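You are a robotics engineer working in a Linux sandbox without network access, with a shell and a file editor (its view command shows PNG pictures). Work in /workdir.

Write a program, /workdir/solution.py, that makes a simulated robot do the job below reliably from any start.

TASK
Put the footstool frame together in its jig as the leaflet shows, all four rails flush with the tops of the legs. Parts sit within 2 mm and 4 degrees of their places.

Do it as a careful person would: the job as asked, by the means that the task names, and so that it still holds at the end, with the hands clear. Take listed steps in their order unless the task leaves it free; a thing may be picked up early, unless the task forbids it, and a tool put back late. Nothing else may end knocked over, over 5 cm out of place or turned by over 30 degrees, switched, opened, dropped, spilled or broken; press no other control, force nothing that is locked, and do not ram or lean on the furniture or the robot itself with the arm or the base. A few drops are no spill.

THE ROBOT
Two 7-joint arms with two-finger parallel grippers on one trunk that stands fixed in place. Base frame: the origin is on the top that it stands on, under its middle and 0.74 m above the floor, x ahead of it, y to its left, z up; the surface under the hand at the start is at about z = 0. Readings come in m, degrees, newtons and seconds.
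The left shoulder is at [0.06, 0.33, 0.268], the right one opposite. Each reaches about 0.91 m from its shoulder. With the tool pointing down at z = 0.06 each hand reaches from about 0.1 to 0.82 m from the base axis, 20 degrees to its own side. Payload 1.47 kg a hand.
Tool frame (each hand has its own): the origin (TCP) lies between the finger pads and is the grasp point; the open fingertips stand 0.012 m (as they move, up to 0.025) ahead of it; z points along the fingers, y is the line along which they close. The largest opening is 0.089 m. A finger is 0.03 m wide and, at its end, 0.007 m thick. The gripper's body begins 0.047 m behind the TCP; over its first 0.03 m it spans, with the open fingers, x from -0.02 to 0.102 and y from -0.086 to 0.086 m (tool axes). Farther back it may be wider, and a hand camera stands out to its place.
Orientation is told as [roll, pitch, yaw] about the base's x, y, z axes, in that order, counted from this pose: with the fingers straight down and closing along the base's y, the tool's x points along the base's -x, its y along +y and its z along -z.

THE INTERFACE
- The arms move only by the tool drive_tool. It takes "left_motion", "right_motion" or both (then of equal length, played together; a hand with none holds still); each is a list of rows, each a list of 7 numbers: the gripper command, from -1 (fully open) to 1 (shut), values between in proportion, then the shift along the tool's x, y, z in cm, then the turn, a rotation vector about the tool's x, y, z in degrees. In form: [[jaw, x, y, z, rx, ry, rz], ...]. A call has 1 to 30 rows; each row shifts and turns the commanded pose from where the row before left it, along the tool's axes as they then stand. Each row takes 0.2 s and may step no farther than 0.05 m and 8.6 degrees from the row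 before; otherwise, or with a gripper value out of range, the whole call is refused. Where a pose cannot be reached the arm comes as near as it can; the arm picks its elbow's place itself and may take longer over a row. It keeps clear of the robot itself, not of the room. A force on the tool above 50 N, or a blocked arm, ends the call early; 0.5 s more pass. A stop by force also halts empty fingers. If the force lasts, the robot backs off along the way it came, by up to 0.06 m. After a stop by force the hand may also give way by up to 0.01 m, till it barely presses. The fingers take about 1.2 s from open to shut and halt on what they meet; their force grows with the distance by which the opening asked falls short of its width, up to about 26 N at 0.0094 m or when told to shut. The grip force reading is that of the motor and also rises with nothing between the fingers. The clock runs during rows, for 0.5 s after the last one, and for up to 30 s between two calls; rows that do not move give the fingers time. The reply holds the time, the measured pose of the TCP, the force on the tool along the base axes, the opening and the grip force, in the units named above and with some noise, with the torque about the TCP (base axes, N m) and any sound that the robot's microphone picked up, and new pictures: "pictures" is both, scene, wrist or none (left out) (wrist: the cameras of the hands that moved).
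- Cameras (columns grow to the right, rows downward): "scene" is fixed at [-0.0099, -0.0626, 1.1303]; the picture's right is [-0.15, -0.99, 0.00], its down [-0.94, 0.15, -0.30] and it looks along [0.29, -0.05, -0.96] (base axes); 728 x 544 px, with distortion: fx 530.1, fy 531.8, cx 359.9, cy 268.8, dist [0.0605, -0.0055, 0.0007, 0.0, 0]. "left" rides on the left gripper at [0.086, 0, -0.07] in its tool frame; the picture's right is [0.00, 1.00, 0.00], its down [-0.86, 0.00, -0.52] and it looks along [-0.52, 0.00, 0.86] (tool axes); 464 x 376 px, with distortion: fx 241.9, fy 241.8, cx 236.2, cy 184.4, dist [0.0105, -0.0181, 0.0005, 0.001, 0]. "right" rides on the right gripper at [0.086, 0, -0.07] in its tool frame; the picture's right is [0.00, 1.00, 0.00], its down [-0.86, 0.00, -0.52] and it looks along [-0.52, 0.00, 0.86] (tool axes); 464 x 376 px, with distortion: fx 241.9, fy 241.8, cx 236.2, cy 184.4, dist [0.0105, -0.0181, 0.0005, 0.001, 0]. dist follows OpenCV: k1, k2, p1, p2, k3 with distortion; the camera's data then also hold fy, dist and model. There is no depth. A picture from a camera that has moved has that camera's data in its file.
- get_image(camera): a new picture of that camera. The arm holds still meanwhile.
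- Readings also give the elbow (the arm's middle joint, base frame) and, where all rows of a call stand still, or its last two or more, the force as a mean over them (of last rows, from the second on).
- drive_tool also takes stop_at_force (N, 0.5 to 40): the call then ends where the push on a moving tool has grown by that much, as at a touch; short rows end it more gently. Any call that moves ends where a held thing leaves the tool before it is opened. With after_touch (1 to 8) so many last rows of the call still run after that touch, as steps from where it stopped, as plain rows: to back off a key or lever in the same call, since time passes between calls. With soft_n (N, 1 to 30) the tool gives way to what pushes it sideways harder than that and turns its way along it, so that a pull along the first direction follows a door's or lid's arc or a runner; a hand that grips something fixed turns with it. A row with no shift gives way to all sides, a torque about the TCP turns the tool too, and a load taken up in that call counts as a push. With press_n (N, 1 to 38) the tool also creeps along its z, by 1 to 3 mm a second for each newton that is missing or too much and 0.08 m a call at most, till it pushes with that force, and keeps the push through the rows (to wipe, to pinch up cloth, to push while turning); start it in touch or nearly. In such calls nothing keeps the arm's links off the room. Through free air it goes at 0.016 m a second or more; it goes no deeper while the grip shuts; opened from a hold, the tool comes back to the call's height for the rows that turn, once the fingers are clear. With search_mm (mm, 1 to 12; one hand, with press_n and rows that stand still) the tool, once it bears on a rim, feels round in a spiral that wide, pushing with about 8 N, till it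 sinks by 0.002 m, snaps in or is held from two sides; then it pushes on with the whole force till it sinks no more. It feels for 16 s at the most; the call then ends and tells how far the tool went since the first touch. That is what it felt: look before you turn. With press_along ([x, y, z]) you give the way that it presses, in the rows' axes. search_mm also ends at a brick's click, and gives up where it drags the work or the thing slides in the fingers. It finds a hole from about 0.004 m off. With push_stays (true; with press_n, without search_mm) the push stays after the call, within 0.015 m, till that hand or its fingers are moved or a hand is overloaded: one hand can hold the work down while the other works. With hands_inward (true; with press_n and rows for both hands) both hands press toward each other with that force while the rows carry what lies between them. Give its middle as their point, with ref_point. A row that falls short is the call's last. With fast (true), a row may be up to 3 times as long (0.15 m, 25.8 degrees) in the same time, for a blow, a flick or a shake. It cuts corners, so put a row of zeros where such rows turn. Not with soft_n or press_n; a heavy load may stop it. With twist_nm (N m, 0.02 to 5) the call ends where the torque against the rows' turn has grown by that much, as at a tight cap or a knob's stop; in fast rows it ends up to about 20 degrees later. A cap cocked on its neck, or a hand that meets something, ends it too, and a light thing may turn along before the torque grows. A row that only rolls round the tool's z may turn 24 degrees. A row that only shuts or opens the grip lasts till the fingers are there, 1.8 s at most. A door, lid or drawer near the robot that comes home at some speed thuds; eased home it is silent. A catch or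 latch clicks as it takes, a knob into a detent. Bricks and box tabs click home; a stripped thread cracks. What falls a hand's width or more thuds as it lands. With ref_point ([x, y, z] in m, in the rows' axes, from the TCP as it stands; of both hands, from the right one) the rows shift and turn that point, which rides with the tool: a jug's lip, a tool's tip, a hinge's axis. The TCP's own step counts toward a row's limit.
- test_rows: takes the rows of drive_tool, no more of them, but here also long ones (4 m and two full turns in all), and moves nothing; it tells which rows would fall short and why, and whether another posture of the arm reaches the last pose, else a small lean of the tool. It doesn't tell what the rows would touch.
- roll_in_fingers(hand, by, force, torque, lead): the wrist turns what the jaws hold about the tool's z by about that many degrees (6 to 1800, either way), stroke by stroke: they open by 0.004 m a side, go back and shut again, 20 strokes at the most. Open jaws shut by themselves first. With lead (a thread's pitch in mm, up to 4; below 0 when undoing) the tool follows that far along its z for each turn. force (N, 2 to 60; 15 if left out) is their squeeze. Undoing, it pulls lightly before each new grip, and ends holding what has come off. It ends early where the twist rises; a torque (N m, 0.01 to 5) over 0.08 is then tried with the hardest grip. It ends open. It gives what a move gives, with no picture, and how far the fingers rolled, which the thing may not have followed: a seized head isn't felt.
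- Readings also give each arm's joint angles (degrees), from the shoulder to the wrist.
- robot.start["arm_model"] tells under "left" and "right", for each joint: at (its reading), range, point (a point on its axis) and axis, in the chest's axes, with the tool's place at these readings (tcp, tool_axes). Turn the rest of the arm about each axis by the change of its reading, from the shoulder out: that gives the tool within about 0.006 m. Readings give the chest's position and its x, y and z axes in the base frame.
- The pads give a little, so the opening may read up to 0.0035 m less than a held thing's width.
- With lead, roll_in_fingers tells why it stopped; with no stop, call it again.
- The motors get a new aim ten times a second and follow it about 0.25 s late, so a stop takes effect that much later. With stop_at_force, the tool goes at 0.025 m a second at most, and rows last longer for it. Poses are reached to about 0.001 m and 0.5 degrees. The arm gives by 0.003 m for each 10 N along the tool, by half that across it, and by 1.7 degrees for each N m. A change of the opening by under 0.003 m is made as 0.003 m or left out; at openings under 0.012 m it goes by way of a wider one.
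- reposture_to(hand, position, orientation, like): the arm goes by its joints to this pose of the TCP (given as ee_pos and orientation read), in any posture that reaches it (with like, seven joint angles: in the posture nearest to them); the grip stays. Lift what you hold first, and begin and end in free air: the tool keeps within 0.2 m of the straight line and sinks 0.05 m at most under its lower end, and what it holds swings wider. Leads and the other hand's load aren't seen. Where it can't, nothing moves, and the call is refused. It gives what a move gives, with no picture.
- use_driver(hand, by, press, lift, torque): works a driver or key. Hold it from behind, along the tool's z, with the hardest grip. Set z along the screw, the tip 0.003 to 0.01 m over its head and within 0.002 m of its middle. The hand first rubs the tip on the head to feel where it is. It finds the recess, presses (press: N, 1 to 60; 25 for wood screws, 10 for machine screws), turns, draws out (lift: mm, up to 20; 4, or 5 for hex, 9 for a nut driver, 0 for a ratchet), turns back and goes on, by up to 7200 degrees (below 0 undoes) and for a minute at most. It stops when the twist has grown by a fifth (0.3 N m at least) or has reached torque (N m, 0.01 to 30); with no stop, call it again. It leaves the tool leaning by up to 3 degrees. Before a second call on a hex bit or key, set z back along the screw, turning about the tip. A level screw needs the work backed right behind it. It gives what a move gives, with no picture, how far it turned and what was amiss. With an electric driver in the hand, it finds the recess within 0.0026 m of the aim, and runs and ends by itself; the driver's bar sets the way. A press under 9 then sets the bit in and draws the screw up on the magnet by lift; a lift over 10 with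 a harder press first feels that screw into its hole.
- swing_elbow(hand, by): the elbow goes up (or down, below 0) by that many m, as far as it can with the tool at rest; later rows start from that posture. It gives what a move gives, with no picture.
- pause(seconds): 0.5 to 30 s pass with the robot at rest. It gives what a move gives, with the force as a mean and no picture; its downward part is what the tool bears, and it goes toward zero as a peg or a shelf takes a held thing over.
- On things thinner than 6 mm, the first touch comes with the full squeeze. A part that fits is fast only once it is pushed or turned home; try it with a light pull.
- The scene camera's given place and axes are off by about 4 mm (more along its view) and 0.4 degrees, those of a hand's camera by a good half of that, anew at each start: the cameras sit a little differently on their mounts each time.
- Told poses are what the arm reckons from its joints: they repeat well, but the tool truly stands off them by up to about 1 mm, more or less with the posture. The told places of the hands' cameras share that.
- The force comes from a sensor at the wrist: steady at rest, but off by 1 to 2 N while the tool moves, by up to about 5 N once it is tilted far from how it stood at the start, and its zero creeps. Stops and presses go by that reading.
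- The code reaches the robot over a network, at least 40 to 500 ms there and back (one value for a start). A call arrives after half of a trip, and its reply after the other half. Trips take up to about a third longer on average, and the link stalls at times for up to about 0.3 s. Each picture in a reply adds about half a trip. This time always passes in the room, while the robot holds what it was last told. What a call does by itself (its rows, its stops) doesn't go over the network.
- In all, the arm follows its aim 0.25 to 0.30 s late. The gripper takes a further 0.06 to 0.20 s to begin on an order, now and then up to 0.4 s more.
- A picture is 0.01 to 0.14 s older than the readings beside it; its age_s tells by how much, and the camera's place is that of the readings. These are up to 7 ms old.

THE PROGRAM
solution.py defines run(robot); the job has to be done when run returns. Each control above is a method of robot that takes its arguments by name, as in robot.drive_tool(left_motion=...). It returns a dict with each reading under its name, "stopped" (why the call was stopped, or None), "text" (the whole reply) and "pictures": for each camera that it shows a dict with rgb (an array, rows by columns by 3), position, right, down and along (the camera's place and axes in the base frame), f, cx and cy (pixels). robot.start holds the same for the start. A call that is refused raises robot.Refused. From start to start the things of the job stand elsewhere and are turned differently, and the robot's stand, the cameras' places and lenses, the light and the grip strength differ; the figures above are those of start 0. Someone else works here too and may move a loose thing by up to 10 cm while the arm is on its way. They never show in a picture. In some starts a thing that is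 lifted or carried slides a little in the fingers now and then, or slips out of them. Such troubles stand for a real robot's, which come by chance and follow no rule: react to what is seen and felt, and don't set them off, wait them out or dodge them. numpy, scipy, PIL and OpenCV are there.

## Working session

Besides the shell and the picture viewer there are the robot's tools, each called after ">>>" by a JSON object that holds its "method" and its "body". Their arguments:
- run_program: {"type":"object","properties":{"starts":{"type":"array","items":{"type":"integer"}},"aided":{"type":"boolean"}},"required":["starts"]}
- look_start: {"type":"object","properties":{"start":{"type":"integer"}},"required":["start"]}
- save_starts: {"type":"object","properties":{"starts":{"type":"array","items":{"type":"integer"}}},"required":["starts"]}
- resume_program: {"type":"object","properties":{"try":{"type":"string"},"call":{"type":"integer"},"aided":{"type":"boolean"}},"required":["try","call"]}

Start 0 reads:
t: 0.0
left_ee_pos: [0.4478, 0.1179, 0.2718]
left_orientation: [0.0, 0.0, 0.0]
left_wrist_force: [0.0, 0.0, 0.0]
left_wrist_torque: [0.0, 0.0, 0.0]
left_gripper_width: 0.0888
left_grip_force: 0.1
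left_joint angles: [40.8, -6.9, -11.5, 117.1, -1.4, 69.6, -150.1]
left_elbow: [0.0792, 0.327, 0.5649]
right_ee_pos: [0.3748, -0.2707, 0.3064]
right_orientation: [-0.1, 0.0, 0.1]
right_wrist_force: [0.0, 0.0, 0.0]
right_wrist_torque: [0.0, 0.0, 0.0]
right_gripper_width: 0.0888
right_grip_force: 0.0
right_joint angles: [71.4, -46.9, -41.7, 130.8, -29.2, 88.2, -138.9]
right_elbow: [0.034, -0.5189, 0.497]
chest position: [-0.0001, 0.0001, 0.268]
chest axes: [[1.0, 0.0004, 0.0], [-0.0004, 1.0, 0.0], [0.0, 0.0, 1.0]]
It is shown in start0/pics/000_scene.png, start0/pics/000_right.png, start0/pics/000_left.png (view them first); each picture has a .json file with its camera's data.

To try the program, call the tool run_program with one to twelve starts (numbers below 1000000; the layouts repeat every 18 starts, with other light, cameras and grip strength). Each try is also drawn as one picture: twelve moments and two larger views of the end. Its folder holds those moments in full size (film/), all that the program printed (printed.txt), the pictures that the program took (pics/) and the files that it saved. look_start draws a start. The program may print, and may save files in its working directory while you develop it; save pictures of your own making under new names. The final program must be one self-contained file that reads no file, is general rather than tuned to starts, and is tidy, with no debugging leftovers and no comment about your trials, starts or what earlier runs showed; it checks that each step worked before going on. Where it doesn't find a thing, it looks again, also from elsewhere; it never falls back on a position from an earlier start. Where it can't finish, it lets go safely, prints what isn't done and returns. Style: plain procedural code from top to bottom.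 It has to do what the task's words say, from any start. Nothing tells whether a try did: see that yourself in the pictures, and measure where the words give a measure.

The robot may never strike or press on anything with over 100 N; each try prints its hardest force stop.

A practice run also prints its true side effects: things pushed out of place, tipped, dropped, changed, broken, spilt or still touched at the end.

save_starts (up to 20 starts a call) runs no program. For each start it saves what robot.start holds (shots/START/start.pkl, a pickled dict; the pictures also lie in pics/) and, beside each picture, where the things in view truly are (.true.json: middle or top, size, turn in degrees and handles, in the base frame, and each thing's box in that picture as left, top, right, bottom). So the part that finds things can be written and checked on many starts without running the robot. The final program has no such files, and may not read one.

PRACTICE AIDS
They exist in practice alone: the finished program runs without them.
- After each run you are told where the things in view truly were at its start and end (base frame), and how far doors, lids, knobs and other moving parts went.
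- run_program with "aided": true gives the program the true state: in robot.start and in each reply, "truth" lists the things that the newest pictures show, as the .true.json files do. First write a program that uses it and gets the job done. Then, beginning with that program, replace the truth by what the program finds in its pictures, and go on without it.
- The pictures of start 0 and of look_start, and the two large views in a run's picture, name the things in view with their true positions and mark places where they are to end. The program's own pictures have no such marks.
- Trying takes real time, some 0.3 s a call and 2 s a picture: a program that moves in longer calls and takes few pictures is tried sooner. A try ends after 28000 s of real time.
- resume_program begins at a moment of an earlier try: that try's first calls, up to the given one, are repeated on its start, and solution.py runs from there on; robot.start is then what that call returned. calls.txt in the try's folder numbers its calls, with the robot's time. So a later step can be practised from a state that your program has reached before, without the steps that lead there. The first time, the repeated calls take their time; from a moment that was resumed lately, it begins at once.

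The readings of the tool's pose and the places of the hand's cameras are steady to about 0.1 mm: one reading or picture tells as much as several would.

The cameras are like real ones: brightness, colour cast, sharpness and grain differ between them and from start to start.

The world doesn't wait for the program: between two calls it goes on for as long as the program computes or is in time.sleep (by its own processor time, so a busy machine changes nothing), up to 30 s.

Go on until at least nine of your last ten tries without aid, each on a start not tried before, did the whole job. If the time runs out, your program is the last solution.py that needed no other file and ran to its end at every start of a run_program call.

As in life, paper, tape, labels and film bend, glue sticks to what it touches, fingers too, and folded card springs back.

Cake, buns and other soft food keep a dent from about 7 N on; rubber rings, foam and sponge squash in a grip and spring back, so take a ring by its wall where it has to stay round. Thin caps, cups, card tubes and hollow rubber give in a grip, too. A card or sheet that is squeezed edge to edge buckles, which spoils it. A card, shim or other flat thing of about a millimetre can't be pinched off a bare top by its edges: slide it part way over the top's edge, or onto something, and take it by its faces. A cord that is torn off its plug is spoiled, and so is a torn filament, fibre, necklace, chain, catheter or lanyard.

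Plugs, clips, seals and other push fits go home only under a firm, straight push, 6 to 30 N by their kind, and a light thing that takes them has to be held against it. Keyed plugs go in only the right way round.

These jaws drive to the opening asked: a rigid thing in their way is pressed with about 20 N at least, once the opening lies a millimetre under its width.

```bash
cd /workdir; ls -laR . | head -50; cat start0/pics/*.json; nproc; python3 -c "import cv2, scipy, numpy; print(cv2.__version__, scipy.__version__, numpy.__version__)"; pip list 2>/dev/null
```

```text
.:
total 16
drwxr-xr-x  4 agent agent 4096 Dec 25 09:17 .
drwxr-xr-x 22 root  root  4096 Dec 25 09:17 ..
drwxr-xr-x  2 agent agent 4096 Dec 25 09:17 pics
drwxr-xr-x  3 agent agent 4096 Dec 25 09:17 start0

./pics:
total 8
drwxr-xr-x 2 agent agent 4096 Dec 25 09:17 .
drwxr-xr-x 4 agent agent 4096 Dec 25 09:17 ..

./start0:
total 12
drwxr-xr-x 3 agent agent 4096 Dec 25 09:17 .
drwxr-xr-x 4 agent agent 4096 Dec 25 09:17 ..
drwxr-xr-x 2 agent agent 4096 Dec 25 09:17 pics

./start0/pics:
total 992
drwxr-xr-x 2 agent agent   4096 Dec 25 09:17 .
drwxr-xr-x 3 agent agent   4096 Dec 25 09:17 ..
-rw-r--r-- 1 agent agent    266 Jan  1  1970 000_left.json
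-rw-r--r-- 1 agent agent 259286 Jan  1  1970 000_left.png
-rw-r--r-- 1 agent agent    274 Jan  1  1970 000_right.json
-rw-r--r-- 1 agent agent 261235 Jan  1  1970 000_right.png
-rw-r--r-- 1 agent agent    276 Jan  1  1970 000_scene.json
-rw-r--r-- 1 agent agent 467949 Jan  1  1970 000_scene.png
{"position": [0.3625, 0.1176, 0.3419], "right": [-0.0, 1.0, 0.0001], "down": [0.8557, 0.0, 0.5175], "along": [0.5175, 0.0002, -0.8557], "f": 241.9, "cx": 236.2, "cy": 184.4, "fy": 241.8, "dist": [0.0105, -0.0181, 0.0005, 0.001, 0], "model": "radial", "age_s": 0.037}{"position": [0.2904, -0.2702, 0.3778], "right": [-0.0013, 1.0, -0.0014], "down": [0.8557, 0.0018, 0.5176], "along": [0.5176, -0.0005, -0.8557], "f": 241.9, "cx": 236.2, "cy": 184.4, "fy": 241.8, "dist": [0.0105, -0.0181, 0.0005, 0.001, 0], "model": "radial", "age_s": 0.03}{"position": [-0.0099, -0.0626, 1.1303], "right": [-0.1525, -0.9883, 0.0], "down": [-0.9439, 0.1456, -0.2963], "along": [0.2928, -0.0452, -0.9551], "f": 530.1, "cx": 359.9, "cy": 268.8, "fy": 531.8, "dist": [0.0605, -0.0055, 0.0007, 0.0, 0], "model": "radial", "age_s": 0.074}2
4.12.0 1.16.1 2.3.5
```

View /workdir/start0/pics/000_scene.png

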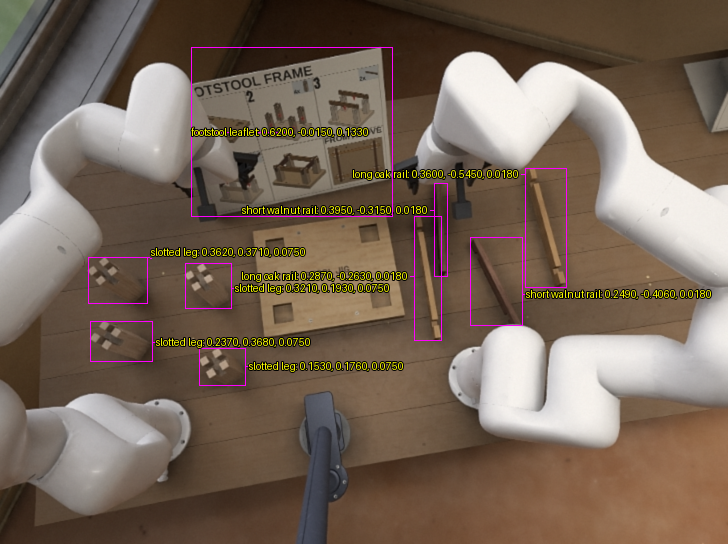

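View /workdir/start0/pics/000_right.png

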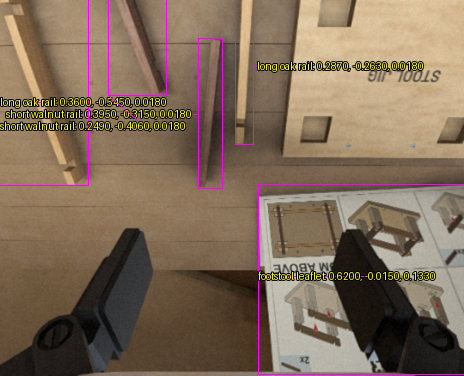

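View /workdir/start0/pics/000_left.png

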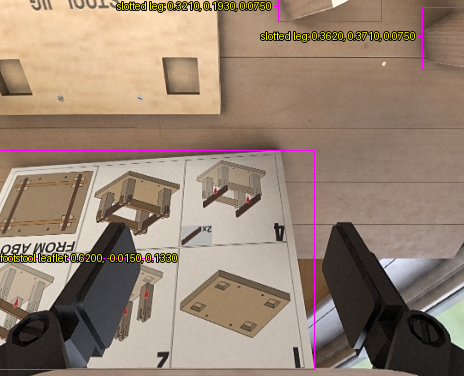

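>>> {"method": "save_starts", "body": {"starts": [0,1,2,3,4,5,6,7,8,9,10,11,12,13,14,15,16,17]}}

```text
shots/0: start.pkl, pics/000_scene.true.json, pics/000_right.true.json, pics/000_left.true.json
shots/1: start.pkl, pics/000_scene.true.json, pics/000_right.true.json, pics/000_left.true.json
shots/2: start.pkl, pics/000_scene.true.json, pics/000_right.true.json, pics/000_left.true.json
shots/3: start.pkl, pics/000_scene.true.json, pics/000_right.true.json, pics/000_left.true.json
shots/4: start.pkl, pics/000_scene.true.json, pics/000_right.true.json, pics/000_left.true.json
shots/5: start.pkl, pics/000_scene.true.json, pics/000_right.true.json, pics/000_left.true.json
shots/6: start.pkl, pics/000_scene.true.json, pics/000_right.true.json, pics/000_left.true.json
shots/7: start.pkl, pics/000_scene.true.json, pics/000_right.true.json, pics/000_left.true.json
shots/8: start.pkl, pics/000_scene.true.json, pics/000_right.true.json, pics/000_left.true.json
shots/9: start.pkl, pics/000_scene.true.json, pics/000_right.true.json, pics/000_left.true.json
shots/10: start.pkl, pics/000_scene.true.json, pics/000_right.true.json, pics/000_left.true.json
shots/11: start.pkl, pics/000_scene.true.json, pics/000_right.true.json, pics/000_left.true.json
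shots/12: start.pkl, pics/000_scene.true.json, pics/000_right.true.json, pics/000_left.true.json
shots/13: start.pkl, pics/000_scene.true.json, pics/000_right.true.json, pics/000_left.true.json
shots/14: start.pkl, pics/000_scene.true.json, pics/000_right.true.json, pics/000_left.true.json
shots/15: start.pkl, pics/000_scene.true.json, pics/000_right.true.json, pics/000_left.true.json
shots/16: start.pkl, pics/000_scene.true.json, pics/000_right.true.json, pics/000_left.true.json
shots/17: start.pkl, pics/000_scene.true.json, pics/000_right.true.json, pics/000_left.true.json
```

```bash
cd /workdir; ls -R shots/0; cat shots/0/pics/000_scene.true.json; echo; python3 -c "
import pickle
s=pickle.load(open('shots/0/start.pkl','rb'))
for k,v in s.items():
    if k=='pictures':
        for c,p in v.items(): print(c,{a:(b if a!='rgb' else b.shape) for a,b in p.items()})
    else: print(k,':',v)
"
```

```text
shots/0:
pics
start.pkl

shots/0/pics:
000_left.json
000_left.png
000_left.true.json
000_right.json
000_right.png
000_right.true.json
000_scene.json
000_scene.png
000_scene.true.json
{"time_s": 0.0, "things": [{"name": "slotted leg", "centre": [0.321, 0.193, 0.075], "size": [0.04, 0.04, 0.15], "yaw": 25.0, "tilt": 0, "foot_top_z": [0.0, 0.15], "box": [185, 263, 231, 308]}, {"name": "slotted leg", "centre": [0.153, 0.176, 0.075], "size": [0.04, 0.04, 0.15], "yaw": -66.0, "tilt": 0, "foot_top_z": [0.0, 0.15], "box": [199, 348, 245, 385]}, {"name": "slotted leg", "centre": [0.362, 0.371, 0.075], "size": [0.04, 0.04, 0.15], "yaw": 124.0, "tilt": 0, "foot_top_z": [0.0, 0.15], "box": [88, 257, 147, 303]}, {"name": "slotted leg", "centre": [0.237, 0.368, 0.075], "size": [0.04, 0.04, 0.15], "yaw": -40.0, "tilt": 0, "foot_top_z": [0.0, 0.15], "box": [90, 321, 152, 361]}, {"name":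 "long oak rail", "centre": [0.287, -0.263, 0.018], "size": [0.274, 0.012, 0.036], "yaw": -2.0, "tilt": 0, "foot_top_z": [0.0, 0.036], "box": [414, 216, 441, 340]}, {"name": "short walnut rail", "centre": [0.395, -0.315, 0.018], "size": [0.214, 0.012, 0.036], "yaw": 171.0, "tilt": 0, "foot_top_z": [0.0, 0.036], "box": [434, 183, 447, 276]}, {"name": "long oak rail", "centre": [0.36, -0.545, 0.018], "size": [0.274, 0.012, 0.036], "yaw": 179.0, "tilt": 0, "foot_top_z": [0.0, 0.036], "box": [525, 168, 566, 287]}, {"name": "short walnut rail", "centre": [0.249, -0.406, 0.018], "size": [0.214, 0.012, 0.036], "yaw": -167.0, "tilt": 0, "foot_top_z": [0.0, 0.036], "box": [470, 237, 522, 325]}, {"name": "footstool leaflet", "centre": [0.62, -0.015, 0.133], "size": [0.42, 0.193, 0.265], "yaw": -86.0, "tilt": 0, "foot_top_z": [0.0, 0.265], "box": [191, 47, 392, 216]}]}
stopped : None
text : t: 0.0
left_ee_pos: [0.4478, 0.1179, 0.2718]
left_orientation: [0.0, 0.0, 0.0]
left_wrist_force: [0.0, 0.0, 0.0]
left_wrist_torque: [0.0, 0.0, 0.0]
left_gripper_width: 0.0888
left_grip_force: 0.1
left_joint angles: [40.8, -6.9, -11.5, 117.1, -1.4, 69.6, -150.1]
left_elbow: [0.0792, 0.327, 0.5649]
right_ee_pos: [0.3748, -0.2707, 0.3064]
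right_orientation: [-0.1, 0.0, 0.1]
right_wrist_force: [0.0, 0.0, 0.0]
right_wrist_torque: [0.0, 0.0, 0.0]
right_gripper_width: 0.0888
right_grip_force: 0.0
right_joint angles: [71.4, -46.9, -41.7, 130.8, -29.2, 88.2, -138.9]
right_elbow: [0.034, -0.5189, 0.497]
chest position: [-0.0001, 0.0001, 0.268]
chest axes: [[1.0, 0.0004, 0.0], [-0.0004, 1.0, 0.0], [0.0, 0.0, 1.0]]
t : 0.0
left_ee_pos : [0.4478, 0.1179, 0.2718]
left_orientation : [0.0, 0.0, 0.0]
left_wrist_force : [0.0, 0.0, 0.0]
left_wrist_torque : [0.0, 0.0, 0.0]
left_gripper_width : 0.0888
left_grip_force : 0.1
left_joint angles : [40.8, -6.9, -11.5, 117.1, -1.4, 69.6, -150.1]
left_elbow : [0.0792, 0.327, 0.5649]
right_ee_pos : [0.3748, -0.2707, 0.3064]
right_orientation : [-0.1, 0.0, 0.1]
right_wrist_force : [0.0, 0.0, 0.0]
right_wrist_torque : [0.0, 0.0, 0.0]
right_gripper_width : 0.0888
right_grip_force : 0.0
right_joint angles : [71.4, -46.9, -41.7, 130.8, -29.2, 88.2, -138.9]
right_elbow : [0.034, -0.5189, 0.497]
chest position : [-0.0001, 0.0001, 0.268]
chest axes : [[1.0, 0.0004, 0.0], [-0.0004, 1.0, 0.0], [0.0, 0.0, 1.0]]
scene {'position': array([-0.0099, -0.0626,  1.1303]), 'right': array([-0.1525, -0.9883,  0.    ]), 'down': array([-0.9439,  0.1456, -0.2963]), 'along': array([ 0.2928, -0.0452, -0.9551]), 'f': 530.1, 'cx': 359.9, 'cy': 268.8, 'fy': 531.8, 'dist': array([ 0.0605, -0.0055,  0.0007,  0.    ,  0.    ]), 'model': 'radial', 'age_s': 0.074, 'rgb': (544, 728, 3)}
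right {'position': array([ 0.2904, -0.2702,  0.3778]), 'right': array([-0.0013,  1.    , -0.0014]), 'down': array([0.8557, 0.0018, 0.5176]), 'along': array([ 5.176e-01, -5.000e-04, -8.557e-01]), 'f': 241.9, 'cx': 236.2, 'cy': 184.4, 'fy': 241.8, 'dist': array([ 0.0105, -0.0181,  0.0005,  0.001 ,  0.    ]), 'model': 'radial', 'age_s': 0.03, 'rgb': (376, 464, 3)}
left {'position': array([0.3625, 0.1176, 0.3419]), 'right': array([-0.e+00,  1.e+00,  1.e-04]), 'down': array([0.8557, 0.    , 0.5175]), 'along': array([ 5.175e-01,  2.000e-04, -8.557e-01]), 'f': 241.9, 'cx': 236.2, 'cy': 184.4, 'fy': 241.8, 'dist': array([ 0.0105, -0.0181,  0.0005,  0.001 ,  0.    ]), 'model': 'radial', 'age_s': 0.037, 'rgb': (376, 464, 3)}
arm_model : {'left': {'at': [40.83, -6.86, -11.52, 117.1, -1.42, 69.6, -150.11], 'range': [[-175.0, 175.0], [-116.0, 118.0], [-175.0, 175.0], [-3.0, 181.0], [-175.0, 175.0], [-95.0, 178.0], [-175.0, 175.0]], 'point': [[0.06, 0.33, 0.0], [0.06, 0.33, 0.0], [0.0335, 0.3529, 0.2909], [0.079, 0.3274, 0.2971], [0.3817, 0.1556, 0.2505], [0.3817, 0.1556, 0.2505], [0.4476, 0.1177, 0.1536]], 'axis': [[0.0, 0.0, -1.0], [0.6539, 0.7566, 0.0], [0.0904, -0.0781, -0.9928], [0.4907, 0.871, -0.0239], [-0.8127, 0.4674, 0.348], [0.4984, 0.867, -0.0006], [-0.0002, 0.0008, 1.0]], 'slides': [False, False, False, False, False, False, False], 'tcp': [0.4476, 0.1175, 0.0038], 'tool_axes': [[-1.0, 0.0001, -0.0002], [0.0001, 1.0, -0.0008], [0.0002, -0.0008, -1.0]]}, 'right': {'at': [71.4, -46.94, -41.67, 130.76, -29.16, 88.21, -138.92], 'range': [[-175.0, 175.0], [-116.0, 118.0], [-175.0, 175.0], [-3.0, 181.0], [-175.0, 175.0], [-95.0, 178.0], [-175.0, 175.0]], 'point': [[0.06, -0.33, 0.0], [0.06, -0.33, 0.0], [-0.0083, -0.5329, 0.2001], [0.0333, -0.5187, 0.2287], [0.3176, -0.3204, 0.2854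], [0.3176, -0.3204, 0.2854], [0.3748, -0.2705, 0.1883]], 'axis': [[0.0, 0.0, 1.0], [-0.9478, 0.319, 0.0], [-0.2331, -0.6925, 0.6827], [-0.5632, 0.6685, 0.4858], [0.7527, 0.6576, -0.0323], [-0.658, 0.753, -0.0014], [0.0001, -0.0018, -1.0]], 'slides': [False, False, False, False, False, False, False], 'tcp': [0.3748, -0.2708, 0.0385], 'tool_axes': [[-1.0, -0.0012, -0.0001], [-0.0012, 1.0, -0.0018], [0.0001, -0.0018, -1.0]]}}
```

```bash
cd /workdir; mkdir -p tmp; python3 -c "
import cv2,numpy as np
for g in range(3):
    ims=[cv2.imread(f'shots/{i}/pics/000_scene.png') for i in range(g*6,g*6+6)]
    for i,im in enumerate(ims): cv2.putText(im,str(g*6+i),(10,30),0,1,(0,0,255),2)
    cv2.imwrite(f'tmp/m{g}.png',np.vstack([np.hstack(ims[:3]),np.hstack(ims[3:])]))
"
```

```text
(no output)
```

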